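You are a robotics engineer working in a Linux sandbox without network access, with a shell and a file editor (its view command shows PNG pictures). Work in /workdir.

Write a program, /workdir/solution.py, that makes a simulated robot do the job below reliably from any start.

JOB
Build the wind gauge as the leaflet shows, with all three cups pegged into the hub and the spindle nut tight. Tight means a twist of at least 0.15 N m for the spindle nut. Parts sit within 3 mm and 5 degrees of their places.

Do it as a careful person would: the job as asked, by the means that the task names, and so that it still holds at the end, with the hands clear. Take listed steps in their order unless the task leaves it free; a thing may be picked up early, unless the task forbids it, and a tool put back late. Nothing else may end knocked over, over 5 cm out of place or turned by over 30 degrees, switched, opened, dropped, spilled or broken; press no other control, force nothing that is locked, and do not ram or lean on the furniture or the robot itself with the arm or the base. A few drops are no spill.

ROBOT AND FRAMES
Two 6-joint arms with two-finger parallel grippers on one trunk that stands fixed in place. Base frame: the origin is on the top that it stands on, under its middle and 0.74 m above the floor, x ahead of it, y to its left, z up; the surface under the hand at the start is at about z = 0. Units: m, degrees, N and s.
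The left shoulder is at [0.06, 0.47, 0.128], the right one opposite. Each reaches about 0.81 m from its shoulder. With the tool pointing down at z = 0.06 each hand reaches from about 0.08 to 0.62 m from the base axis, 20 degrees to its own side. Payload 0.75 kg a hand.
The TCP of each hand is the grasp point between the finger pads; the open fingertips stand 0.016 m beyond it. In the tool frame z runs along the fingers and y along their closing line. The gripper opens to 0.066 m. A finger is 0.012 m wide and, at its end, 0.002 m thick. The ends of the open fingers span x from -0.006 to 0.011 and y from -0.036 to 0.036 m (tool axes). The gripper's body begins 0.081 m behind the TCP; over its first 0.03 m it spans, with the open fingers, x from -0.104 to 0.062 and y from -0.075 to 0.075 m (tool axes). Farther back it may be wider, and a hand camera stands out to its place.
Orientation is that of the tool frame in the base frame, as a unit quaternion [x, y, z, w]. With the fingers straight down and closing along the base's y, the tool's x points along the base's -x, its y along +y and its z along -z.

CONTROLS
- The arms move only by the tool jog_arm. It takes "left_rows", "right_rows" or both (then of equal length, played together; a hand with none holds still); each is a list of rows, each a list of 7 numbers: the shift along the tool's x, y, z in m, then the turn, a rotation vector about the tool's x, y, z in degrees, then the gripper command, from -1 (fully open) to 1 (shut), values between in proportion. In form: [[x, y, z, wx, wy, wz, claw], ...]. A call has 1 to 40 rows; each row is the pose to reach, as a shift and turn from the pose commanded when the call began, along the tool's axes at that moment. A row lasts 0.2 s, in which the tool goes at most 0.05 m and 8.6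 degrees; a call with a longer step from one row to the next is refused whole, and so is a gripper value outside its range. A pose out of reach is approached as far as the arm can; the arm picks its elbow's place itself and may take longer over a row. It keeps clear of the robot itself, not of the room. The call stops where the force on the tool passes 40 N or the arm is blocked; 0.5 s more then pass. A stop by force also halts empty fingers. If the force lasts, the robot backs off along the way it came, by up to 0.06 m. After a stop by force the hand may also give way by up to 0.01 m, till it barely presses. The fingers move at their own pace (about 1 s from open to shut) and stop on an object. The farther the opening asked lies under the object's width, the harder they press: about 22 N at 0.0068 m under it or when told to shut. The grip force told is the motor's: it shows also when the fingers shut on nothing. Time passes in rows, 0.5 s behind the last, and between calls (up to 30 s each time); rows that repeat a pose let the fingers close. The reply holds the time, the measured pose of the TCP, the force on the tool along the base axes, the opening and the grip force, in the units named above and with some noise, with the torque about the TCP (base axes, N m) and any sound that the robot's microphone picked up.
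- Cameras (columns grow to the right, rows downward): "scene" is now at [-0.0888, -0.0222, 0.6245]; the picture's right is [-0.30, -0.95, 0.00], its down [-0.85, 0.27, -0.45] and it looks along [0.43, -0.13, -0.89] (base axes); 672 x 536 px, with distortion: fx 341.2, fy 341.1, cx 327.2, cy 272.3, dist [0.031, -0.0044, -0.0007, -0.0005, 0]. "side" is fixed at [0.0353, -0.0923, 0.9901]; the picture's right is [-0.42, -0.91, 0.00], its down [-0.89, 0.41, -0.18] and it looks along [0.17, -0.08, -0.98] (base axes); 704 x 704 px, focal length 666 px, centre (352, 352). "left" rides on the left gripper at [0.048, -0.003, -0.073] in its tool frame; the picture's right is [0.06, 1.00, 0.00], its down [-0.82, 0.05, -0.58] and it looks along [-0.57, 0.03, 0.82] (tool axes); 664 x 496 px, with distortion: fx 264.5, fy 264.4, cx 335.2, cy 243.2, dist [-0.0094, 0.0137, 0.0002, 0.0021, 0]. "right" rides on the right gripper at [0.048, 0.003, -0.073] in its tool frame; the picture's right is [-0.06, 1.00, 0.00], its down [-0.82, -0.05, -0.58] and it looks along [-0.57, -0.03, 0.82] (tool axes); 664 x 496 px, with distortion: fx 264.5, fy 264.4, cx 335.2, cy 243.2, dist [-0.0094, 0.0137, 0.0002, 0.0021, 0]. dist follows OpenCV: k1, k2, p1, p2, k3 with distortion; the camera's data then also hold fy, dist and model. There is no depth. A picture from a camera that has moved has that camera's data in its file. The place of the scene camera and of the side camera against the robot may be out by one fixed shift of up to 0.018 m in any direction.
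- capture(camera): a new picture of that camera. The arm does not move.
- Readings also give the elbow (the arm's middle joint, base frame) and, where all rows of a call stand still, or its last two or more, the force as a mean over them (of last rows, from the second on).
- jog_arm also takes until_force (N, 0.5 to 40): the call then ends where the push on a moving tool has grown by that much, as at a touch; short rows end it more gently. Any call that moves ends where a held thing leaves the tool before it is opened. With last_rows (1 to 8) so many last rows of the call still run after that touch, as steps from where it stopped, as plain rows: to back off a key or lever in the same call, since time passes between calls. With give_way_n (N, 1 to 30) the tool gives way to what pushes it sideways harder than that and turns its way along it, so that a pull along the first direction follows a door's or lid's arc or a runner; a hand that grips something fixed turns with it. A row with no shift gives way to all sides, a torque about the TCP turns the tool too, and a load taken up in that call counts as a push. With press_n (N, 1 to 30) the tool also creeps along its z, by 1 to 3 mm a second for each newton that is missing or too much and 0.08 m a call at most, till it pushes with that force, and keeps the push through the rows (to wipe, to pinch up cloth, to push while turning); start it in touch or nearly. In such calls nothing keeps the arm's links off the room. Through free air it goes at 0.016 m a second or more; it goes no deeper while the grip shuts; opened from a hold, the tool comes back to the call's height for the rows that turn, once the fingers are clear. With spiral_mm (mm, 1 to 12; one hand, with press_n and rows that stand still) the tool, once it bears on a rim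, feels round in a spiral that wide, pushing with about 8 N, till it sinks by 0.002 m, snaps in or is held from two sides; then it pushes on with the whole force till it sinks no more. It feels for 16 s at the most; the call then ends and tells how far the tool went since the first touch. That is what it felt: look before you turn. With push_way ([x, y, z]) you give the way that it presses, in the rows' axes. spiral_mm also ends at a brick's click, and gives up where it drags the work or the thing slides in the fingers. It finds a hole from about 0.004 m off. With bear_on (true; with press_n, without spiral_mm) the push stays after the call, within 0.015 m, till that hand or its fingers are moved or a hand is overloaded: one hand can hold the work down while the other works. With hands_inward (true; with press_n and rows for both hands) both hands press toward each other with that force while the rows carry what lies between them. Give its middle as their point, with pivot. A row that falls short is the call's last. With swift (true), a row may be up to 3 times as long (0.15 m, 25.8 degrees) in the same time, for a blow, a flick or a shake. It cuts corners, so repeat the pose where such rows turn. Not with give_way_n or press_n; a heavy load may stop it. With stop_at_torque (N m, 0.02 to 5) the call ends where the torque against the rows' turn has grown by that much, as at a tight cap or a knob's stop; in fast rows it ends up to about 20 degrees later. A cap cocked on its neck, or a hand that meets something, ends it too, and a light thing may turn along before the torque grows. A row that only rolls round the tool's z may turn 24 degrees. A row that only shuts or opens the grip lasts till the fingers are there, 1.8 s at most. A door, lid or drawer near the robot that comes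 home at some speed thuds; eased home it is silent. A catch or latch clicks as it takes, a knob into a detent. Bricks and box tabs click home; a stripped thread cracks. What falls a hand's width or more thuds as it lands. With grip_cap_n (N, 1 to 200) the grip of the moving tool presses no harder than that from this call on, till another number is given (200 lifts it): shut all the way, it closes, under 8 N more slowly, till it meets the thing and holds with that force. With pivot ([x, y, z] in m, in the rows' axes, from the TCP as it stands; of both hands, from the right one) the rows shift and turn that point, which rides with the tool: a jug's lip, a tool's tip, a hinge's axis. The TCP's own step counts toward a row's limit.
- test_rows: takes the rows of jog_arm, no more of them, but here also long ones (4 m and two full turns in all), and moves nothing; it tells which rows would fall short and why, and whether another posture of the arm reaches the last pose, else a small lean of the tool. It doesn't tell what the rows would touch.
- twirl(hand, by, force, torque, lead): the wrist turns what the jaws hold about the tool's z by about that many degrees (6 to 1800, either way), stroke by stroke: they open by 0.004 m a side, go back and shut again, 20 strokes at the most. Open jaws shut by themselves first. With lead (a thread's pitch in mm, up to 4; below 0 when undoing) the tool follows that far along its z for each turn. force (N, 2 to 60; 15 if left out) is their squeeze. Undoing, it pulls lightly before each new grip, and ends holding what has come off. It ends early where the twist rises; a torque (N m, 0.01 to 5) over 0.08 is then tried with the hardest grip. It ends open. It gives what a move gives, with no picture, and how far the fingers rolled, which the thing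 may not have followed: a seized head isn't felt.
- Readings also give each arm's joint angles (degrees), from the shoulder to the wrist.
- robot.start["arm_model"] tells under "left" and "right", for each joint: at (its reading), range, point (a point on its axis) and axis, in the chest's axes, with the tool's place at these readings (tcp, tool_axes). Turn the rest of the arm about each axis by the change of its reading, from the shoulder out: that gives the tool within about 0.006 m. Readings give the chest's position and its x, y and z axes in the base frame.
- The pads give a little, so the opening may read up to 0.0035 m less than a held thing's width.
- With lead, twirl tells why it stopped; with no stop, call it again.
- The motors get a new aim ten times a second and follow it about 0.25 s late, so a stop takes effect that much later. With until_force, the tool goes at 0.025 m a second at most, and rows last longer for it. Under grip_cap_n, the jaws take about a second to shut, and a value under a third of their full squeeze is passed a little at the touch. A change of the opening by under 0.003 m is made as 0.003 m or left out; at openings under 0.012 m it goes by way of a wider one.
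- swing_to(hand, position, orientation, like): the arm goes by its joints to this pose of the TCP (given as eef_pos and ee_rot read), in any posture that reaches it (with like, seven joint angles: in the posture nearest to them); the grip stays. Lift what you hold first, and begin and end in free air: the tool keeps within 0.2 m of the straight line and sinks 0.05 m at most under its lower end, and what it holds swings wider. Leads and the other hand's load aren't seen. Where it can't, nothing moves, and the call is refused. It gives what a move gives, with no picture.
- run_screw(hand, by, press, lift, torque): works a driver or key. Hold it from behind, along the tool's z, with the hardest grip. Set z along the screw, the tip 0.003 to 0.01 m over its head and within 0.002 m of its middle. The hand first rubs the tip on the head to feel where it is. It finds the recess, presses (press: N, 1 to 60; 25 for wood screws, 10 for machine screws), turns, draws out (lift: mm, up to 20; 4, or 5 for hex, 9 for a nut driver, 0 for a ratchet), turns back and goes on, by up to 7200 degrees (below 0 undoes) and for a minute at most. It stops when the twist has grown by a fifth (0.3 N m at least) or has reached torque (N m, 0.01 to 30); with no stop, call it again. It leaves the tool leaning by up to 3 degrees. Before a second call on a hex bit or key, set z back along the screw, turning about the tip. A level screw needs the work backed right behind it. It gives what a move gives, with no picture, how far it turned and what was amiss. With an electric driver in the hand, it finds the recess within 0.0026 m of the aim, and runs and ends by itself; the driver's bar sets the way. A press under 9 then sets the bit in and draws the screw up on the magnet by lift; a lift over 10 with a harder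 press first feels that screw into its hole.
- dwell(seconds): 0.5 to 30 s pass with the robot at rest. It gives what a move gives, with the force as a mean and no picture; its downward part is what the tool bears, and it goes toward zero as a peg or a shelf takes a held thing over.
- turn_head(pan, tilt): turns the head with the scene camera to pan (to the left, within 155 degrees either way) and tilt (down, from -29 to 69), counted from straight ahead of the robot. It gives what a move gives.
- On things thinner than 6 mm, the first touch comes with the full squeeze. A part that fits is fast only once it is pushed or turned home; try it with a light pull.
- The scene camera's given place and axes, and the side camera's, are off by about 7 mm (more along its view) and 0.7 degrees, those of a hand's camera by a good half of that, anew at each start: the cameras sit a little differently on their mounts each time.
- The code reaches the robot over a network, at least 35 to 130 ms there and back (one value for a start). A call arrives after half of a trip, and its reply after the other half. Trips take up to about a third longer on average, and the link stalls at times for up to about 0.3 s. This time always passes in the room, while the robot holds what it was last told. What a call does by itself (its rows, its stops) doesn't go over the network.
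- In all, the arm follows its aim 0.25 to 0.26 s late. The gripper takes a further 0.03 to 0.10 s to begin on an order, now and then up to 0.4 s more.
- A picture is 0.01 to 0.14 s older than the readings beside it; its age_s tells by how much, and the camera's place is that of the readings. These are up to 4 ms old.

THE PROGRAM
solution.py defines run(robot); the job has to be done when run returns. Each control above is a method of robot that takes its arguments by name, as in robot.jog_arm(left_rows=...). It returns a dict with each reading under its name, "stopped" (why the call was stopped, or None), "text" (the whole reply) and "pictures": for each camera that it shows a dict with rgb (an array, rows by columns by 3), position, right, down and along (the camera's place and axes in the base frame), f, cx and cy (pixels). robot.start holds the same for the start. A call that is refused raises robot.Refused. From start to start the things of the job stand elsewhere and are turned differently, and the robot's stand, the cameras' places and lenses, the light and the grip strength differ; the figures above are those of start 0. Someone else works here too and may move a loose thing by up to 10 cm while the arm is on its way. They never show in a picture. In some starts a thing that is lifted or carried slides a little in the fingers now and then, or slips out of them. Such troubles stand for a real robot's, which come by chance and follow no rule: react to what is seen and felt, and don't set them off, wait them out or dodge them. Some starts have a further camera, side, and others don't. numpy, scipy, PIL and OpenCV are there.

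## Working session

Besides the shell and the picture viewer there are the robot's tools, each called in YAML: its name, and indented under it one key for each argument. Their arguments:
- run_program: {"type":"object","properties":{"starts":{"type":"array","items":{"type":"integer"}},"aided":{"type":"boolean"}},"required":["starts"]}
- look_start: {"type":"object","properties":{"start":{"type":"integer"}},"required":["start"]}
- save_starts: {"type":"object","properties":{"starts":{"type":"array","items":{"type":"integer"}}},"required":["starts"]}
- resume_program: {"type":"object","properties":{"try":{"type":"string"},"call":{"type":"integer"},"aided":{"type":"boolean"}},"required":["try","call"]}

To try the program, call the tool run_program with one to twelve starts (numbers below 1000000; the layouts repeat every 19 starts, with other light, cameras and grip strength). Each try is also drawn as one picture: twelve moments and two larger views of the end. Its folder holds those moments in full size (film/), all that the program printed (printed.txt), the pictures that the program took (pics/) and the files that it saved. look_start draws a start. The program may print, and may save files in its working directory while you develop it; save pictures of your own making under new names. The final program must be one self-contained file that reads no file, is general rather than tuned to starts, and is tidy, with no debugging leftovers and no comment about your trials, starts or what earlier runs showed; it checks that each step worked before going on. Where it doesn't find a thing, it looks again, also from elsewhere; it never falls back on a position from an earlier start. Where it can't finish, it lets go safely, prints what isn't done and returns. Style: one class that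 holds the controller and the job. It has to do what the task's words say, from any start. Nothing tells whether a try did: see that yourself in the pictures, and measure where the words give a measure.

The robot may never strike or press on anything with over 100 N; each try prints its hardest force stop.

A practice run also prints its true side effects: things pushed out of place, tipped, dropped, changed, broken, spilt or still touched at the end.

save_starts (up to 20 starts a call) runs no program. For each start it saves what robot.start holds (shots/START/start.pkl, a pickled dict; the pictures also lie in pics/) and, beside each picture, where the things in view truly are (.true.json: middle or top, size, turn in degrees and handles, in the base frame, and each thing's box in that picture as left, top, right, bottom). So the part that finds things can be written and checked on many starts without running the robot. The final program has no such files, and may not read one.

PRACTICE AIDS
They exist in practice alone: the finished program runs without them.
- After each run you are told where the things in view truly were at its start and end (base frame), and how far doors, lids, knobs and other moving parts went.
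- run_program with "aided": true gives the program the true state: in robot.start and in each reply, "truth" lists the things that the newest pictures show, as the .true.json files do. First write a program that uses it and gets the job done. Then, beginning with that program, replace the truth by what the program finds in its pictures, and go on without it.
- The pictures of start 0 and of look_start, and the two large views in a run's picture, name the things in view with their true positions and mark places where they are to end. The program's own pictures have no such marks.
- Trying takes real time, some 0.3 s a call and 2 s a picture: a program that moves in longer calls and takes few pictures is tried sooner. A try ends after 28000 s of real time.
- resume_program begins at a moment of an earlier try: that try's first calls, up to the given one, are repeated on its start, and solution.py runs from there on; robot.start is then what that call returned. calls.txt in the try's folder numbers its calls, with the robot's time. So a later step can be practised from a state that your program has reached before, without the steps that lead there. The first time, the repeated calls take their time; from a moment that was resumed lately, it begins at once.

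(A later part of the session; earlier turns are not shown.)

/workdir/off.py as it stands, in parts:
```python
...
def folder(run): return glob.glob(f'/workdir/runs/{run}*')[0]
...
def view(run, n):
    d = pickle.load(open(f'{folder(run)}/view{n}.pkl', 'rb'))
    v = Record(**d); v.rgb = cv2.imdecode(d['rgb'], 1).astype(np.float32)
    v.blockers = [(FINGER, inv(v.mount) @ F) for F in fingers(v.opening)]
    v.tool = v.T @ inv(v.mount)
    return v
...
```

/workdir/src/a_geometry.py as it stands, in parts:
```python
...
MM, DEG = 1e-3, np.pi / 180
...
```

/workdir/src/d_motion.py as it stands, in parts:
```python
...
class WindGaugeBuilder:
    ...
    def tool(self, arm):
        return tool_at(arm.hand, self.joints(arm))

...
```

View /workdir/runs/025_start0/film.png

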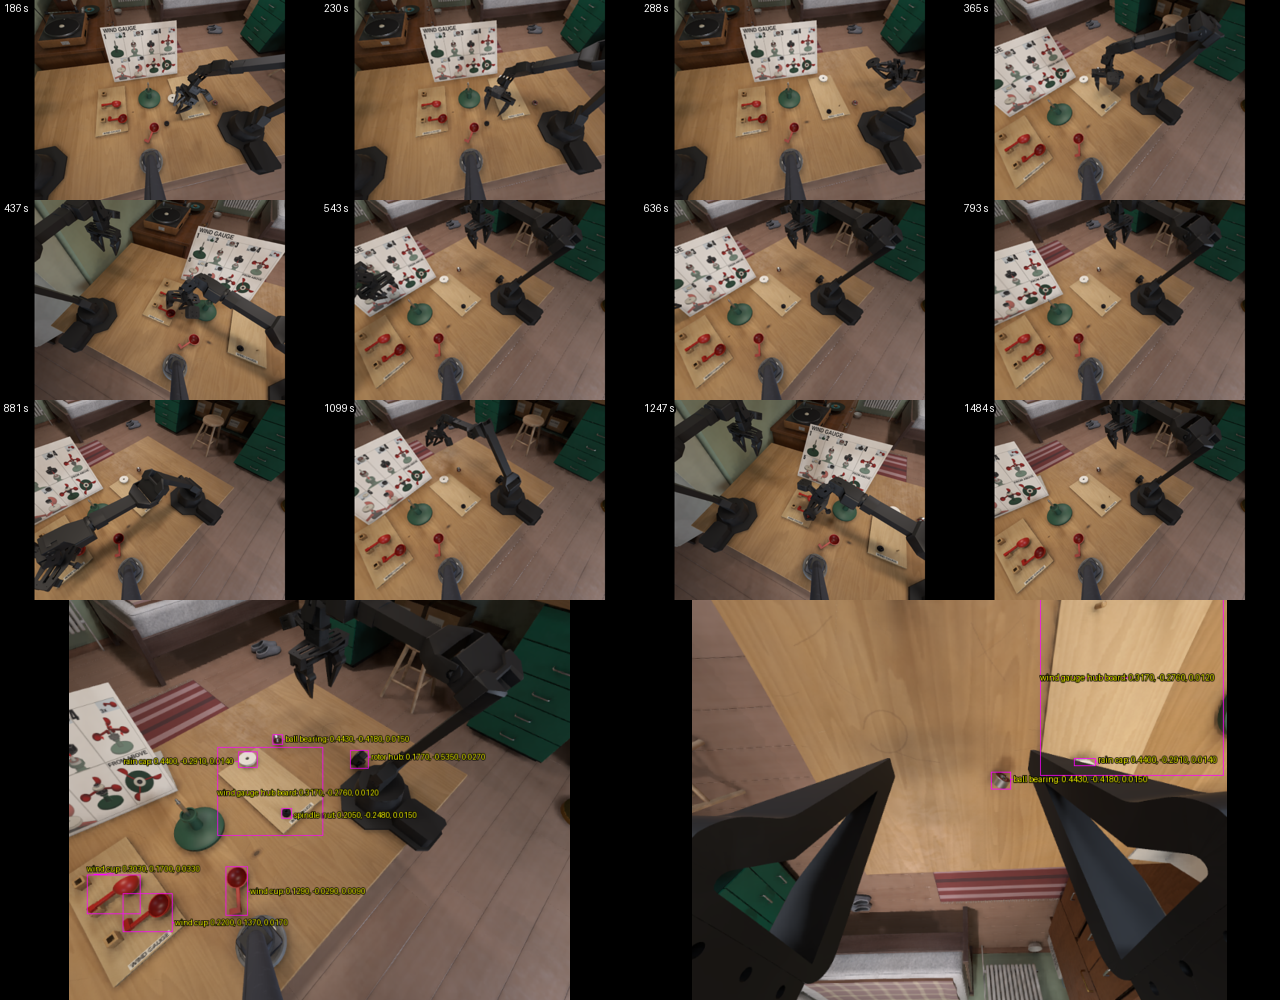

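```bash
cd /workdir; grep -n -E "TEXT|FORCE|resync|REFUSED|SETBACK the" runs/025_start0/log.txt | cut -c1-210 | head -50; cat > t24.py <<'EOF'
from off import *
run='025'
have=sorted(int(re.findall(r'view(\d+)',f)[0]) for f in glob.glob(folder(run)+'/view*.pkl'))
for n in have:
    if 560<n<590 or n>650:
        v=view(run,n); print(n,v.hand,v.tool[:3,3]/MM,(v.read+v.offset)/DEG)
EOF
python3 t24.py | head -60
```

```text
55:433 SETBACK the bearing is not to be seen
92:578 TEXT jog_arm stopped in row 11 (left hand): the arm was blocked (hand on something outside); the commanded pose is now the measured one
93:578 SETBACK the left arm was stopped on its way
94:579 resync left [-0.5 -1.   3.2 -0.3 -1.5  0.2] [  26.5   27.1   82.7  -45.    57.  -139.3] [ -65.    30.5   49.7  -16.5   88.4 -125. ]
111:650 SETBACK the bearing is not to be seen
112:652 TEXT jog_arm stopped in row 4 (left hand): the force on the tool passed its limit at 44 N (the readings are from after the stop); the commanded pose is now the measured one
113:652 SETBACK the left arm was stopped on its way
114:653 TEXT jog_arm stopped in row 3 (left hand): the force on the tool passed its limit at 46 N (the readings are from after the stop); the commanded pose is now the measured one
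115:653 SETBACK the left arm was stopped on its way
116:655 TEXT jog_arm stopped in row 3 (left hand): the force on the tool passed its limit at 40 N (the readings are from after the stop); the commanded pose is now the measured one
117:655 SETBACK the left arm was stopped on its way
118:656 TEXT jog_arm stopped in row 3 (left hand): the force on the tool passed its limit at 49 N (the readings are from after the stop); the commanded pose is now the measured one
119:656 SETBACK the left arm was stopped on its way
120:658 TEXT jog_arm stopped in row 3 (left hand): the force on the tool passed its limit at 46 N (the readings are from after the stop); the commanded pose is now the measured one
121:658 SETBACK the left arm was stopped on its way
122:659 resync left [-0.2  0.1  0.2 -0.2 -0.1 -0.3] [ 54.2 -27.2  95.3 -10.5 103.5  -5.5] [  0.  -22.4 108.2   0.   94.1   0. ]
153:782 TEXT jog_arm stopped in row 6 (left hand): the force on the tool passed its limit at 40 N (the readings are from after the stop); the commanded pose is now the measured one
154:782 SETBACK the left arm was stopped on its way
155:783 resync left [ 0.2 -0.2  0.1  0.  -0.   0.1] [ 27.6 -11.7 126.3  -4.3  57.1 -45.1] [ -63.9   -9.1   99.8    0.    89.2 -136.3]
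160:801 TEXT jog_arm stopped in row 9 (left hand): the force on the tool passed its limit at 52 N (the readings are from after the stop); the commanded pose is now the measured one
161:801 SETBACK the left arm was stopped on its way
162:802 TEXT jog_arm stopped in row 5 (left hand): the force on the tool passed its limit at 46 N (the readings are from after the stop); the commanded pose is now the measured one
163:802 SETBACK the left arm was stopped on its way
164:803 TEXT jog_arm stopped in row 5 (left hand): the force on the tool passed its limit at 46 N (the readings are from after the stop); the commanded pose is now the measured one
165:803 SETBACK the left arm was stopped on its way
166:804 TEXT jog_arm stopped in row 4 (left hand): the force on the tool passed its limit at 45 N (the readings are from after the stop); the commanded pose is now the measured one
167:804 SETBACK the left arm was stopped on its way
168:805 TEXT jog_arm stopped in row 4 (left hand): the force on the tool passed its limit at 40 N (the readings are from after the stop); the commanded pose is now the measured one
169:805 SETBACK the left arm was stopped on its way
170:805 SETBACK the bearing is not to be seen
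171:806 FORCE jog_arm left [-23.70 -10.20 -17.10]
172:807 TEXT jog_arm stopped in row 3 (left hand): the force on the tool passed its limit at 46 N (the readings are from after the stop); the commanded pose is now the measured one
173:807 SETBACK the left arm was stopped on its way
174:808 TEXT jog_arm stopped in row 6 (left hand): the arm was blocked (hand on something outside); the commanded pose is now the measured one
175:808 SETBACK the left arm was stopped on its way
176:809 FORCE jog_arm left [-23.90 -8.20 -19.50]
177:810 TEXT jog_arm stopped in row 4 (left hand): the force on the tool passed its limit at 65 N (the readings are from after the stop); the commanded pose is now the measured one
178:810 SETBACK the left arm was stopped on its way
179:811 TEXT jog_arm stopped in row 6 (left hand): the arm was blocked (hand on something outside); the commanded pose is now the measured one
180:811 SETBACK the left arm was stopped on its way
181:813 TEXT jog_arm stopped in row 4 (left hand): the force on the tool passed its limit at 40 N (the readings are from after the stop); the commanded pose is now the measured one
182:813 SETBACK the left arm was stopped on its way
183:814 TEXT jog_arm stopped in row 6 (left hand): the arm was blocked (hand on something outside); the commanded pose is now the measured one
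184:814 SETBACK the left arm was stopped on its way
185:816 TEXT jog_arm stopped in row 6 (left hand): the force on the tool passed its limit at 45 N (the readings are from after the stop); the commanded pose is now the measured one
186:816 SETBACK the left arm was stopped on its way
562 left [519.9 231.5 113.4] [ -33.8   25.7   78.3   18.5   65.1 -106.4]
566 left [539.3 275.8  88.7] [  -9.3   24.1   92.9  -46.5   52.  -137.3]
572 left [115.5 182.9 100.4] [-104.8  -11.3  138.6   50.2   55.9   25.9]
576 left [219.8 146.8  96.7] [-54.2  -0.3 119.  -21.8  53.  115.9]
582 left [231.7 -42.9 220.1] [ -65.4   30.6   49.5  -16.6   88.4 -124.7]
585 left [489.8 255.5 114. ] [-26.7  14.1  95.9   0.7  50.2 -91.5]
588 left [540.  271.   92.1] [  -9.8   24.2   92.2  -46.3   52.3 -137.3]
665 right [283.6 -54.5 229.1] [ 68.8  14.4  73.1 -17.   81.9 102.7]
668 right [ 347.8 -104.   226.9] [ 44.5  13.1  75.5  17.5  81.  -58. ]
674 right [ 648.6 -362.7  109.2] [10.4 38.6 56.6 -0.2 65.5 45.8]
679 right [ 669.  -423.9   90.2] [ -0.8  49.9  39.6  16.3  78.8 -54. ]
682 right [ 392.9 -394.5  111.3] [ 22.9  -5.  121.4 -21.4  55.2  25.2]
685 right [ 423.3 -422.3   98.9] [  7.5   6.8 106.8   0.1  67.3 -91.6]
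690 right [190.  138.9 104.7] [67.5 43.6 55.8 39.3 63.2 63.1]
694 right [181.1 104.6 112.5] [ 72.6  41.7  50.7  16.9  75.9 -10.5]
701 right [ 630.8 -357.1   97.6] [  11.    25.1   89.     1.2   26.4 -136.6]
705 right [141.  156.3 118.1] [82.7 48.3 37.4 -0.3 74.1 91.2]
708 right [175.6 106.  112.5] [73.2 42.  50.1 16.9 76.4 35.3]
711 right [218.8  83.9  95. ] [  68.4   39.6   57.7   17.1   71.7 -102.5]
718 right [ 663.  -410.1  113.1] [ 0.5 48.1 38.6 16.  81.3 37.2]
721 right [ 681.2 -444.2   74.4] [ -7.8  45.4  57.8  39.3  60.6 152.1]
725 right [ 181.2 -315.1  123.1] [ 52.  -27.4 136.7  -0.1  71.1 -93.3]
728 right [ 191.5 -285.8  111.4] [  37.6  -25.7  140.4   22.1   61.  -125.8]
731 right [ 414.9 -110.5  228.5] [ 45.3  34.8  38.2   0.1 107.5   0.1]
734 right [475.6 -22.7 114.9] [  41.8   50.3   34.3   16.5   83.4 -143.5]
738 right [445.5  11.1  92.5] [51.3 44.  50.   0.1 66.6 91.2]
743 left [466.   94.9 116. ] [-43.   27.4  74.7   0.8  57.8 -91.5]
747 left [518.3 158.1 100.1] [ -22.3   29.2   82.5  -44.8   54.5 -141.4]
750 left [318.   79.5 102.5] [-42.   15.4 104.  -48.1  52.3 -87.3]
756 left [419.5 -23.1 102. ] [-53.7  29.6  80.9  -1.1  29.2 136.8]
760 left [422.  190.8 228.4] [ -37.7   20.3   62.1    0.2   97.6 -135.9]
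763 left [493.3 257.3  99.9] [-12.3  17.8 100.6 -46.9  52.1 -44.8]
767 left [514.8 201.6 106.9] [ -30.5   37.1   57.7    0.    85.  -135.9]
772 left [442.5 135.9 101.7] [-54.2  21.6  94.4  46.2  53.1  47.2]
778 left [501.9 179.8  92.3] [ -20.9   25.6   89.8  -45.7   52.6 -138.7]
781 left [264.6 601.2 113.3] [ 17.4 -23.3 138.2  21.9  59.  -78. ]
786 left [198.1 190.9 228.7] [ -63.8   -8.8   99.8    0.2   89.5 -136.4]
789 left [494.4 196.3 101.8] [-19.3  22.4  93.  -45.7  53.1 -47.8]
793 left [543.1 201.3  86.9] [-17.3  30.3  82.8 135.6 -54.1  -6. ]
797 left [208.2 612.8 116.1] [ 42.3 -40.2 148.1   2.2  52.1 -95.2]
800 left [192.8 641.6 120.4] [ 52.2 -22.8 133.8   0.1  69.5 -92.4]
```

```bash
cd /workdir && ls && wc -l src/*
```

```text
ba.py
build.py
camerr.pkl
dev.py
ed.py
ex
fingerfit.pkl
fitfinger.py
fitfinger_model.py
fitparts.py
geo.py
harness.py
kin.py
layouts.py
lg.sh
mont.py
mount.pkl
off.py
old
p0.pkl
p1.pkl
p2.pkl
parts.py
pics
runs
shots
solution.py
src
start0
t1.py
t10.py
t11.py
t12.py
t2.py
t20.py
t21.py
t22.py
t23.py
t24.py
t3.py
t4.py
t5.py
t6.py
t7.py
t8.py
t9.py
v
vis.py
  180 src/a_geometry.py
  159 src/b_shapes.py
  190 src/c_vision.py
  235 src/d_motion.py
  222 src/e_seeing.py
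   77 src/f_planning.py
  272 src/g_handling.py
  105 src/h_job.py
 1440 total
```

```bash
cd /workdir && cat src/a_* src/b_*
```

```text
"""Builds the wind gauge: bearing, hub, three cups, rain cap and nut on the foot's spindle.

The hand cameras first calibrate both arms against the foot. Every part is then found by fitting its
outline to pictures: on the table, again in the fingers, and once more where it has been put.
"""
from contextlib import suppress
from functools import cache
from types import SimpleNamespace as Record

import cv2
import numpy as np
from scipy.optimize import least_squares
from scipy.spatial import ConvexHull
from scipy.spatial.transform import Rotation

# ---------------------------------------------------------------- poses and arm kinematics

X, Y, Z = np.eye(3)
MM, DEG = 1e-3, np.pi / 180
SIDE = {'left': -1, 'right': 1}
UPPER_ARM, FOREARM, HAND = np.array([0.0595, 0, 0.3]), 0.3, 0.1997
AXES = (Z, Y, Y, Z, Y, Z)
LIMITS = DEG * np.array([[-172, 172], [-100, 68], [4, 174], [-172, 172], [-102, 123], [-172, 172]])
MASSES = ((1, (0.02, 0, 0.2), 0.8), (2, (0, 0, 0.11), 0.32), (3, (0, 0, 0.25), 0.41),
          (4, (0, 0, 0.04), 0.12), (5, (-0.01, 0, 0.09), 0.55))
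GIVE = DEG * np.array([0.4, 0.17, 0.17, 2.5, 0.4, 3.0])  # of each joint, per N m
FRICTION = DEG * np.array([0.24, 0.55, 0.43, 0.1, 0.14, 0.3])  # the lead that a joint needs to move


def unit(v):
    v = np.asarray(v, float)
    return v / np.maximum(np.linalg.norm(v, axis=-1, keepdims=True), 1e-12)


def norm(v):
    return np.linalg.norm(v, axis=-1)


def turn(vector):
    return cv2.Rodrigues(np.asarray(vector, float))[0]


def about(axis, degrees):
    return turn(np.asarray(axis, float) * degrees * DEG)


def rotvec(R):
    return Rotation.from_matrix(R[:3, :3]).as_rotvec()


def pose(R=None, p=(0, 0, 0)):
    T = np.eye(4)
    if R is not None:
        T[:3, :3] = R
    T[:3, 3] = p
    return T


def shift(p):
    return pose(None, p)


def nudge(x):
    """The pose for a shift and a rotation vector."""
    return pose(turn(x[3:6]), x[:3])


def inv(T):
    return pose(T[:3, :3].T, -T[:3, :3].T @ T[:3, 3])


def apply(T, P):
    return np.asarray(P, float) @ T[:3, :3].T + T[:3, 3]


def gap(A, B):
    """The shift and turn from pose A to pose B, in base axes."""
    return np.r_[B[:3, 3] - A[:3, 3], rotvec(B[:3, :3] @ A[:3, :3].T)]


def moved(T, x):
    return pose(turn(x[3:6]) @ T[:3, :3], T[:3, 3] + x[:3])


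def angle(a, b):
    return np.degrees(np.arccos(np.clip(unit(a) @ unit(b), -1, 1)))


def heading(v):
    return np.degrees(np.arctan2(v[1], v[0]))


def tilt(T):
    return angle(T[:3, 2], Z)


def stood_up(T, pivot):
    """A pose turned upright about one of its points by the shortest way."""
    R = about(unit(np.cross(T[:3, 2], Z) + 1e-9 * X), tilt(T)) @ T[:3, :3]
    return pose(R, apply(T, pivot) - R @ pivot)


def grid(*axes):
    return np.stack(np.meshgrid(*axes), -1).reshape(-1, len(axes)).astype(float)


def span(reach, step):
    return np.arange(-round(reach / step), round(reach / step) + 1) * step


def short_of(wanted, value):
    return np.maximum(wanted - value, 0)


def down(yaw=0, lean=0):
    """A tool that points down; its camera is on the side away from yaw, and lean tips the fingers toward yaw."""
    return about(Z, yaw) @ about(Y, -lean) @ np.diag([-1., 1, -1])


def shoulder(hand):
    return np.array([0.06, -0.47 * SIDE[hand], 0.128])


def links(hand, q):
    """The frame after each of the six joints, and the tool's."""
    frames, T = [], np.eye(4)
    for axis, a, step in zip(AXES, q, (shoulder(hand), 0 * Z, UPPER_ARM, 0 * Z, FOREARM * Z, 0 * Z)):
        T = T @ pose(turn(axis * a), step)
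        frames.append(T)
    return frames + [T @ shift(HAND * Z)]


def tool_at(hand, q):
    return links(hand, q)[-1]


def jacobian(frames, point):
    axes = np.array([T[:3, :3] @ axis for T, axis in zip(frames, AXES)])
    return np.vstack([np.cross(axes, [point - T[:3, 3] for T in frames[:6]]).T, axes.T])


def postures(hand, T):
    """All joint angles, elbow up, that put the tool at T."""
    wrist = T[:3, 3] - HAND * T[:3, 2] - shoulder(hand)
    a, d = norm(UPPER_ARM), norm(wrist)
    if not 0.1 < d < a + FOREARM - 0.002:
        return []
    bend = np.arccos((d * d - a * a - FOREARM ** 2) / (2 * a * FOREARM))
    crook = np.arctan2(UPPER_ARM[0], UPPER_ARM[2])
    q0 = np.arctan2(wrist[1], wrist[0])
    q1 = np.arctan2(norm(wrist[:2]), wrist[2]) - np.arctan2(FOREARM * np.sin(bend), a + FOREARM * np.cos(bend)) - crook
    q2 = bend + crook
    W = (turn(Z * q0) @ turn(Y * (q1 + q2))).T @ T[:3, :3]
    both = [np.array([q0, q1, q2, np.arctan2(s * W[1, 2], s * W[0, 2]), s * np.arccos(np.clip(W[2, 2], -1, 1)),
                      np.arctan2(s * W[2, 1], -s * W[2, 0])]) for s in (1, -1)]
    return [q for q in both if np.all(q > LIMITS[:, 0]) and np.all(q < LIMITS[:, 1])]


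def posture_near(hand, T, q):
    return min(postures(hand, T), key=lambda p: np.abs(p - q).sum(), default=None)


def strain(q):
    """A cost for a posture that is near a joint's end, stretched out or twisted."""
    margins = np.r_[np.minimum(q - LIMITS[:, 0], LIMITS[:, 1] - q), abs(q[4]) - 12 * DEG, q[2] - 25 * DEG] / DEG
    return np.sum(short_of(15, margins) ** 2) / 40 + abs(q[3]) / np.pi


def sag(hand, q):
    """How far each joint's command has to lead for it to bear the arm's weight."""
    frames = links(hand, q)
    torque = np.zeros(6)
    for last, centre, mass in MASSES:
        torque[:last + 1] += 9.81 * mass * jacobian(frames, apply(frames[last], centre))[2, :last + 1]
    return GIVE * torque


def mirror(hand):
    """The signs between an arm's readings and the joint angles used here."""
    return np.array([SIDE[hand], 1, 1, SIDE[hand], 1, SIDE[hand]])
# ---------------------------------------------------------------- shapes (given in mm)


def ring(r, z, n=48):
    a = (np.arange(n) + 0.5) * 2 * np.pi / n
    r = r / np.sqrt(np.cos(np.pi / n))
    return np.column_stack([r * np.cos(a), r * np.sin(a), np.full(n, float(z))])


def lathe(*profile, n=48):
    return np.vstack([ring(r, z, n) for r, z in profile])


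def box(xs, ys, zs):
    return np.array([[x, y, z] for x in xs for y in ys for z in zs], float)


def make_shape(colour, solids, marks=(), heart=None):
    """solids: (corners, colour) of convex pieces; marks: (loop, normal of its face, colour on its right or '').

    The heart is the middle of its main patch of colour.
    """
    corners, edges, normals, sharp, colours, planes = [], [], [], [], [], []
    for points, paint in solids:
        first = sum(map(len, corners))
        hull = ConvexHull(points * MM)
        n = hull.equations[:, :3]
        planes.append(np.unique(hull.equations.round(6), axis=0))
        corners.append(points)
        for i, (face, others) in enumerate(zip(hull.simplices, hull.neighbors)):
            for j, k in enumerate(others):
                if paint and k > i and n[i] @ n[k] < 0.99999:
                    edges.append(np.delete(face, j) + first)
                    normals.append((n[i], n[k]))
                    sharp.append(n[i] @ n[k] < 0.8)
                    colours.append(paint)
    for loop, normal, paint in marks:
        first = sum(map(len, corners))
        corners.append(loop)
        for i in range(len(loop)):
            edges.append((first + i, first + (i + 1) % len(loop)))
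            normals.append((normal, normal))
            sharp.append(True)
            colours.append(paint)
    V, E = np.vstack(corners) * MM, np.array(edges)
    along = np.vstack([np.linspace(a, b, 2 + int(norm(b - a) / (6 * MM))) for a, b in V[E]])
    cloud = along[np.unique((along / (5 * MM)).round(), axis=0, return_index=True)[1]]
    middle = (V.min(0) + V.max(0)) / 2
    return Record(colour=colour, V=V, E=E, N=np.array(normals, float), sharp=np.array(sharp), colours=np.array(colours),
                  planes=planes, cloud=cloud, middle=middle, heart=middle if heart is None else np.array(heart) * MM)


def face(inner, outer, inner_z, outer_z, side, colour):
    """The marks round a coloured ring on the upper (1) or lower (-1) side of a part."""
    return [(ring(inner, inner_z, 32)[::side], side * Z, colour), (ring(outer, outer_z)[::-side], side * Z, colour)]


def in_bowl(points):
    return points @ about(X, -90).T + [72.6, 0, 20.9]


THIRDS = [about(Z, a) for a in (0, 120, 240)]
MOUTH = box((11.6, 24.8), (-6.3, 6.3), (20.3,))[[0, 2, 3, 1]]
BOWL = lathe(*[(25 * np.cos(a), -25 * np.sin(a)) for a in np.arange(10) * np.pi / 19.5], n=40)
SHAPES = {
    'foot': make_shape('green', [(lathe((65, 0), (65, 10.3), (18.6, 19.1), n=72), 'green'),
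                                 (lathe((14.6, 19.1), (11.9, 66.3), n=32), 'green'),
                                 (lathe((11.9, 66.3), (19.9, 74.4), (19.9, 82.9)), 'green'),
                                 (lathe((5, 78), (5, 135.7), n=24), 'any'),
                                 (lathe((2.7, 135.7), (2.7, 151), n=16), 'any')], [(ring(15.4, 82.9), Z, '')]),
    'bearing': make_shape('red', [(lathe((15, 0), (15, 13.8), n=32), 'any')],
                          face(7.7, 12.6, 13.8, 13.8, 1, 'red') + face(7.7, 12.6, 0, 0, -1, 'red')),
    'hub': make_shape('black', [(lathe((28.9, 0), (28.9, 2.8)), 'black'), (lathe((10.4, 2.8), (10.4, 30.3), n=32), 'black')]
                      + [(box((8.4, 26.9), (-9.3, 9.3), (2.8, 20.3)) @ R.T, 'black') for R in THIRDS],
                      [(ring(5.25, 30.3, 24), Z, '')] + [(MOUTH @ R.T, Z, '') for R in THIRDS]),
    'cup': make_shape('red', [(np.vstack([box((-6, 6), (-6, 6), (1.4, 24.7)), box((-4.5, 4.5), (-4.5, 4.5), (0,))]), 'red'),
                              (box((6, 48.6), (-3.8, 3.8), (17.3, 24.5)), 'red'), (in_bowl(BOWL), 'red')],
                      [(in_bowl(ring(22.7, 0, 40)), Y, '')], (72.6, -6, 20.9)),
    'cap': make_shape('white', [(lathe((28, 0), (28, 7.8), (8.2, 11.8)), 'any')],
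                      face(5.15, 28, 11.8, 7.8, 1, 'white') + face(5.15, 28, 0, 0, -1, 'white')),
    'nut': make_shape('black', [(lathe((12.6, 4), (12.6, 14), n=32), 'black'), (lathe((7, 0), (7, 4), n=24), 'black')],
                      [(ring(2.7, 14, 16), Z, 'any'), (ring(2.7, 0, 16)[::-1], -Z, 'any')]),
    'board': make_shape('wood', [(box((-80, 80), (-150, 150), (0, 8)), 'any')]),
}
CUP_STAND = make_shape('wood', [(box((-9, 9), (-9, 9), (-4, 17)), 'any')])
FINGER = make_shape('black', [
    (np.vstack([[[-1.4, -0.2, 15.7], [8.1, 0.1, 16.6], [-1.4, 1.8, 15.7], [8.1, 1.7, 16.6]],
                box((-23.6, 20.9), (5.9, 28.1), (-45.7,))]), 'black'),
    (box((-5, 26), (7, 31), (-70, -33)), ''), (box((-28, 20), (6, 31), (-90, -43)), '')])
BODY = make_shape('black', [(box((-104, 62), (-75, 75), (-200, -81)), 'black'), (box((25, 72), (-25, 25), (-115, -62)), 'black')])


def fingers(opening):
    """The poses of both fingers in the tool's frame."""
    return [np.diag([1., s, 1, 1]) @ shift(Y * opening / 2) for s in (1, -1)]


def distance(shape, P):
    """About how far points lie outside a shape."""
    return np.min([(P @ planes[:, :3].T + planes[:, 3]).max(1) for planes in shape.planes], axis=0)


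def hits(shape, eye, P, grow=0.0, upto=1.0):
    """Which of the sight lines from the eye to the points pass through the shape."""
    out = np.zeros(len(P), bool)
    for planes in shape.planes:
        rate = (P - eye) @ planes[:, :3].T
        t = (grow - planes[:, :3] @ eye - planes[:, 3]) / np.where(np.abs(rate) < 1e-12, 1e-12, rate)
        out |= np.where(rate < 0, t, 0).max(1, initial=0) < np.where(rate >= 0, t, upto).min(1, initial=upto)
    return out


# ---------------------------------------------------------------- how the parts lie, are held and sit

SPINDLE_TIP, BOARD_TOP, OPEN = 0.151, 0.008, 0.066
PAD = np.array([0.003, 0, 0.011])  # where the fingers hold a part, in the tool's frame
SOCKETS = [pose(R) @ shift([0.0182, 0, 0.004]) for R in THIRDS]
BOWL_UP = about(Y, -14) @ about(X, 90)


def resting(tilts, spins=(0,)):
    """Orientations of a round part at these tilts, toward all sides."""
    return [about(Z, yaw) @ about(Y, lean) @ about(Z, spin) for lean in tilts for spin in spins
            for yaw in range(0, 360 if lean % 180 else 1, 30)]


def make_part(count, radius, seat, grips, rests):
    """Its radius from above, its height on the gauge, (width, height of the fingertips) held from above and below, and how it may lie."""
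    grips = np.array(grips) * MM
    return Record(count=count, radius=radius * MM, seat=seat * MM, grips=grips, width=grips[0, 0], rests=rests)


PARTS = {
    'cup': make_part(3, 20, 98.5, [(7.2, 0)], [about(Z, yaw) @ R for R in (np.eye(3), BOWL_UP, about(X, -90)) for yaw in range(0, 360, 15)]),
    'hub': make_part(1, 25, 94.5, [(20, 23.5), (57, 7)], resting([0], range(0, 120, 15)) + resting([95, 140, 180], (0, 30, 60, 90))),
    'cap': make_part(1, 25, 125.5, [(54, 2), (54, 8)], resting([0, 14, 90, 180])),
    'bearing': make_part(1, 12, 80, [(29, 5.5)], resting([0, 25, 45, 90])),
    'nut': make_part(1, 11, 144, [(24.7, 4), (24.7, 11)], resting([0, 25, 45, 90, 155, 180]))}


def wide(width):
    """The opening with which the fingers go round something."""
    return min(width + 0.019, OPEN)


@cache
def grasps(kind):
    """Poses of the tool in a part's frame, each with the width held and a cost."""
    found = []
    for (width, tips), side in zip(PARTS[kind].grips, (1, -1)):
        if kind == 'cup':
            ways = [(about(X, face) @ about(Y, lean) @ down(yaw), [0.025, 0, 0.0209], yaw / 60 + (lean / 25) ** 2)
                    for face, yaw, lean in grid([0, -90, 90], [0, 180], np.arange(-56, 60, 10))]
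        else:
            ways = [(down(yaw, lean + 90 * (1 - side)), (tips + side * (5 + 2 * abs(np.sin(lean * DEG))) * MM) * Z,
                     (lean / 18) ** 2 if side > 0 else 52 - abs(lean) / 3.5) for yaw, lean in grid(np.arange(0, 360, 15), span(90, 10))]
        found += [Record(T=pose(R, point - R @ PAD), width=width, cost=cost) for R, point, cost in ways]
    clear = lambda g: min(distance(FINGER, apply(inv(g.T @ F), SHAPES[kind].cloud)).min() for F in fingers(g.width + 4 * MM)) > 0.5 * MM
    return sorted(filter(clear, found), key=lambda grasp: grasp.cost)
```

```bash
cd /workdir && cat src/d_*
```

```text
# ---------------------------------------------------------------- the controller and the job

TIGHT, FIRM = 0.15, 0.22  # the least twist on the nut and the one aimed for, in N m
STROKE = 290  # degrees
ORDER = ('bearing', 'hub', 'cup', 'cup', 'cup', 'cap', 'nut')
TRUNK = np.vstack([lathe(*[(58 if z < 90 else 35, z) for z in range(0, 600, 20)], n=24) * MM]
                  + [lathe(*[(100 if z < 30 else 70, z) for z in range(0, 190, 20)], n=24) * MM + shoulder(hand) * [1, 1, 0] for hand in SIDE])


class Setback(Exception):
    """A step did not work out."""


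class WindGaugeBuilder:
    def __init__(self, robot):
        self.robot = robot
        self.arms = {hand: Record(hand=hand, offset=np.zeros(6), trim=np.zeros((2, 6)), claw=-1.0, held=None, hold=None, parked=False)
                     for hand in SIDE}
        self.left, self.right = self.arms['left'], self.arms['right']
        self.note(robot.start)
        for arm in self.arms.values():
            arm.mount = inv(self.tool(arm)) @ camera_pose(robot.start['pictures'][arm.hand])
            arm.aim, arm.adrift = tool_at(arm.hand, arm.read + sag(arm.hand, arm.read)), True
        self.things, self.boards, self.fixtures, self.sightings = [], [], [TRUNK], []
        self.foot, self.scene_shift, self.calibrated, self.tight = None, np.zeros(3), False, False
        self.setbacks, self.dice = 0, np.random.default_rng(0)

    # ------------------------------------------------------------ readings

    def note(self, reply):
        """Takes in a reply; the joint angles are refined by the finer reading of the tool's pose."""
        for hand, arm in self.arms.items():
            q = DEG * np.delete(reply[hand + '_joint angles'], 2) * mirror(hand)
            told = pose(Rotation.from_quat(reply[hand + '_ee_rot']).as_matrix(), reply[hand + '_eef_pos'])
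            frames, weight = links(hand, q), np.repeat([1 / (0.1 * MM), 1 / (0.05 * DEG)], 3)
            A = np.vstack([jacobian(frames, frames[-1][:3, 3]) * weight[:, None], np.eye(6) / (0.04 * DEG)])
            arm.read = q + np.linalg.lstsq(A, np.r_[gap(frames[-1], told) * weight, np.zeros(6)], rcond=None)[0]
            arm.opening, arm.twist = max(reply[hand + '_grip_width'], 0.0), reply[hand + '_torque'][2]
        return reply

    def after_move(self, arm, reply, in_contact=False):
        """Keeps track of the commanded pose and of what the hand holds."""
        self.note(reply)
        if reply['stopped'] or in_contact:
            arm.aim, arm.adrift = tool_at(arm.hand, self.command(arm, self.joints(arm), np.zeros(6))), True
        if arm.held and arm.opening < 0.5 * PARTS[arm.held.kind].width:
            lost, arm.held = arm.held, None
            self.forget(lost)
            raise Setback(f'the {lost.kind} slipped out of the fingers')
        return reply

    @staticmethod
    def joints(arm):
        return arm.read + arm.offset

    def tool(self, arm):
        return tool_at(arm.hand, self.joints(arm))

    def forget(self, thing):
        self.things = [t for t in self.things if t is not thing]

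    def parts(self, kind, fitted):
        return [t for t in self.things if t.kind == kind and t.fitted == fitted]

    # ------------------------------------------------------------ moving

    @staticmethod
    def command(arm, q, way):
        """The joint angles to ask for so that the soft joints, moving that way, end at q."""
        return q - arm.offset + sag(arm.hand, q) + way * (FRICTION + np.where(way > 0, arm.trim[0], arm.trim[1]))

    def jog(self, arm, aims, **options):
        """Plays commanded poses as rows."""
        path = []
        for A, B in zip([arm.aim] + aims, aims):
            step = gap(A, B)
            count = int(max(norm(step[:3]) / 0.045, norm(step[3:]) / (8.2 * DEG))) + 1
            path += [moved(A, step * (k + 1) / count) for k in range(count)]
        while path:
            steps = [inv(arm.aim) @ T for T in path[:40]]
            rows = [[*map(float, D[:3, 3]), *map(float, rotvec(D) / DEG), float(arm.claw)] for D in steps]
            reply = self.robot.jog_arm(**{arm.hand + '_rows': rows}, **options)
            arm.aim, path = path[:40][-1], path[40:]
            if self.after_move(arm, reply, 'press_n' in options)['stopped']:
                break
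        return reply

    def swing(self, arm, q):
        """Moves all joints evenly to these angles."""
        start = self.joints(arm)
        way = np.sign(q - start)
        aims = [tool_at(arm.hand, self.command(arm, p, way)) for p in np.linspace(start, q, 40)]
        rows = np.cumsum([0] + [max(norm(step[:3]) / 0.035, norm(step[3:]) / (6.8 * DEG)) for step in map(gap, aims, aims[1:])])
        ends = np.interp(np.linspace(0, rows[-1], 2 + int(rows[-1]))[1:], rows, np.linspace(0, 1, 40))
        reply = self.jog(arm, [tool_at(arm.hand, self.command(arm, start + t * (q - start), way)) for t in ends])
        if not reply['stopped'] and (arm.adrift or np.abs(self.joints(arm) - q).max() > 12 * DEG):
            log('resync', arm.hand, (self.joints(arm) - q) / DEG, start / DEG, q / DEG)
            reply = self.robot.swing_to(hand=arm.hand, position=arm.aim[:3, 3].tolist(), like=np.insert(q * mirror(arm.hand) / DEG, 2, 0).tolist(),
                                        orientation=Rotation.from_matrix(arm.aim[:3, :3]).as_quat().tolist())
            arm.adrift = False
            self.after_move(arm, reply)
        if reply['stopped']:
            raise Setback(f'the {arm.hand} arm was stopped on its way')

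    def slide(self, arm, goal, speed=0.06, learn=False):
        """Moves the tool along a straight line."""
        start, q = self.tool(arm), self.joints(arm)
        whole = gap(start, goal)
        count = int(max(norm(whole[:3]) / (0.2 * speed), norm(whole[3:]) / (5 * DEG))) + 1
        aims = []
        for k in range(1, count + 1):
            last, q = q, posture_near(arm.hand, moved(start, whole * k / count), q)
            if q is None or np.abs(q - last).max() > 40 * DEG:
                raise Setback(f'the {arm.hand} arm cannot reach that far')
            way = np.clip((q - last) * count / (0.1 * DEG), -1, 1)
            aims.append(tool_at(arm.hand, self.command(arm, q, way)))
        if self.jog(arm, aims + aims[-1:])['stopped']:
            raise Setback(f'the {arm.hand} hand met something')
        if learn:
            short = np.clip((q - self.joints(arm)) * np.sign(way), -0.25 * DEG, 0.25 * DEG) * (np.abs(way) == 1)
            arm.trim = np.clip(arm.trim + 0.8 * short * [way > 0, way < 0], -FRICTION, 0.8 * DEG)

    def settle(self, arm, goal, within=0.6 * MM, tries=7):
        """Moves the tool through free air and corrects till it is there."""
        for _ in range(tries):
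            error = gap(self.tool(arm), goal)
            if norm(error[:3]) < within and norm(error[3:]) < within / 0.08:
                break
            self.slide(arm, goal, learn=True)

    def roll(self, arm, degrees, pivot=0.0, **options):
        """Turns the hand about a line along its fingers, so far along the tool's x."""
        line = shift(pivot * X)
        angles = [*np.linspace(0, degrees, 2 + int(abs(degrees) / 8))[1:], degrees, degrees]
        return self.jog(arm, [arm.aim @ line @ pose(about(Z, a)) @ inv(line) for a in angles], **options)

    def set_jaws(self, arm, opening):
        claw = 1 - 2 * opening / OPEN
        for _ in range(2):
            if claw != arm.claw or opening and abs(arm.opening - opening) > 4 * MM:
                arm.claw = claw
                self.jog(arm, [arm.aim] * 2)

    def grip(self, arm, width):
        """Shuts the fingers, and opens them again unless they then hold something of this width."""
        self.set_jaws(arm, 0)
        if arm.opening > width + 2 * MM:
            self.jog(arm, [arm.aim] * 2)
        log('shut', arm.opening / MM)
        if abs(arm.opening - width) > 3.5 * MM:
            self.set_jaws(arm, wide(width))
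            raise Setback('the fingers did not get hold')

    # ------------------------------------------------------------ keeping clear

    def obstacles(self, *skip):
        skip = (*skip, self.left.held, self.right.held)
        return np.vstack([apply(t.T, t.shape.cloud) for t in self.things if not any(t is s for s in skip)] + self.fixtures)

    def ground(self, P, margin=3 * MM):
        """The height of the table or board under points."""
        on = [(np.abs(apply(inv(T), P)[..., :2]) < SHAPES['board'].V.max(0)[:2] + margin).all(-1) for T in self.boards]
        return BOARD_TOP * np.any(on, axis=0)

    def clearance(self, arm, q, points, opening, load=None):
        """How far the fingers with a load (shape, pose in the hand) and the rest of the arm are from the points, and all from the ground."""
        frames = links(arm.hand, q)
        T, elbow, wrist = frames[-1], frames[2][:3, 3], frames[4][:3, 3]
        along = np.clip((points - elbow) @ (wrist - elbow) / FOREARM ** 2, 0, 1)
        room = np.array([0.04, norm(points - elbow - along[:, None] * (wrist - elbow)).min() - 0.05, wrist[2] - 0.06])
        points = points[norm(points - T[:3, 3]) < 0.27]
        for i, shape, place in [(1, BODY, T)] + [(0, FINGER, T @ F) for F in fingers(opening)] + ([(0, load[0], T @ load[1])] if load else []):
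            P, corners = apply(inv(place), points), apply(place, shape.V)
            near = P[((P > shape.V.min(0) - 0.04) & (P < shape.V.max(0) + 0.04)).all(1)]
            room[i] = min(room[i], distance(shape, near).min(initial=0.04))
            room[2] = min(room[2], np.min(corners[:, 2] - self.ground(corners)) - 0.008 * i)
        return room

    def effort(self, arm, path, points, opening, below=np.inf):
        """A cost for taking the tool through these poses, and the posture to begin in; none if it costs more than below."""
        best = below, None
        for first in postures(arm.hand, path[0]):
            qs = [first]
            for T in path[1:]:
                q = posture_near(arm.hand, T, qs[-1])
                if q is not None and np.abs(q - qs[-1]).max() < 50 * DEG:
                    qs.append(q)
            cost = max(map(strain, qs))
            if len(qs) == len(path) and cost < best[0]:
                room = np.min([self.clearance(arm, q, points, opening) for q in qs], axis=0) / MM
                cost += short_of([12, 30, 1], room) ** 2 @ [1 / 25, 1 / 90, 1 / 4]
                if np.all(room > [0.5, 5, -7]) and cost < best[0]:
                    best = cost, first
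        return best

    def travel(self, arm, q):
        """Swings to joint angles by the first way that keeps clear of everything; the other arm makes room first."""
        other = self.left if arm is self.right else self.right
        arm.parked = True
        self.park(other)
        arm.parked = False
        points, start = self.obstacles(), self.joints(arm)
        room = lambda p: self.clearance(arm, p, points, arm.opening, arm.held and (arm.held.shape, arm.hold))
        need = np.min([[0.022, 0.025, 0.07], room(start) - 2 * MM, room(q) - 2 * MM], axis=0)
        ways = [[]] + [[self.raised(arm, p, height) for p in ends] for height in (0.14, 0.2, 0.26, 0.33) for ends in ([start], [q], [start, q])]
        best = -np.inf, None
        for way in ways:
            stops = [start, *way, q]
            spare = min(np.min(room(p) - need) for a, b in zip(stops, stops[1:])
                        for p in np.linspace(a, b, 2 + int(np.abs(b - a) @ [30, 30, 20, 12, 12, 6])))
            if spare > best[0]:
                best = spare, stops
            if spare >= 0:
                break
        for a, b in zip(best[1], best[1][1:]):
            if np.abs(b - a).max() > 0.2 * DEG:
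                self.swing(arm, b)

    @staticmethod
    def raised(arm, q, height):
        """The posture lifted toward a height, as far as the arm reaches."""
        T = tool_at(arm.hand, q)
        for _ in range(int((height - T[2, 3]) / 0.02)):
            T = shift(0.02 * Z) @ T
            higher = posture_near(arm.hand, T, q)
            if higher is None or np.abs(higher - q).max() > 30 * DEG:
                higher = q - [0, 2.5 * DEG, 0, 0, 0, 0]
                T = tool_at(arm.hand, higher)
            q = higher
        return q

    def park(self, arm):
        if not arm.parked:
            self.travel(arm, min(postures(arm.hand, pose(down(), [0.3, -0.47 * SIDE[arm.hand], 0.25])), key=strain))
            arm.parked = True
```

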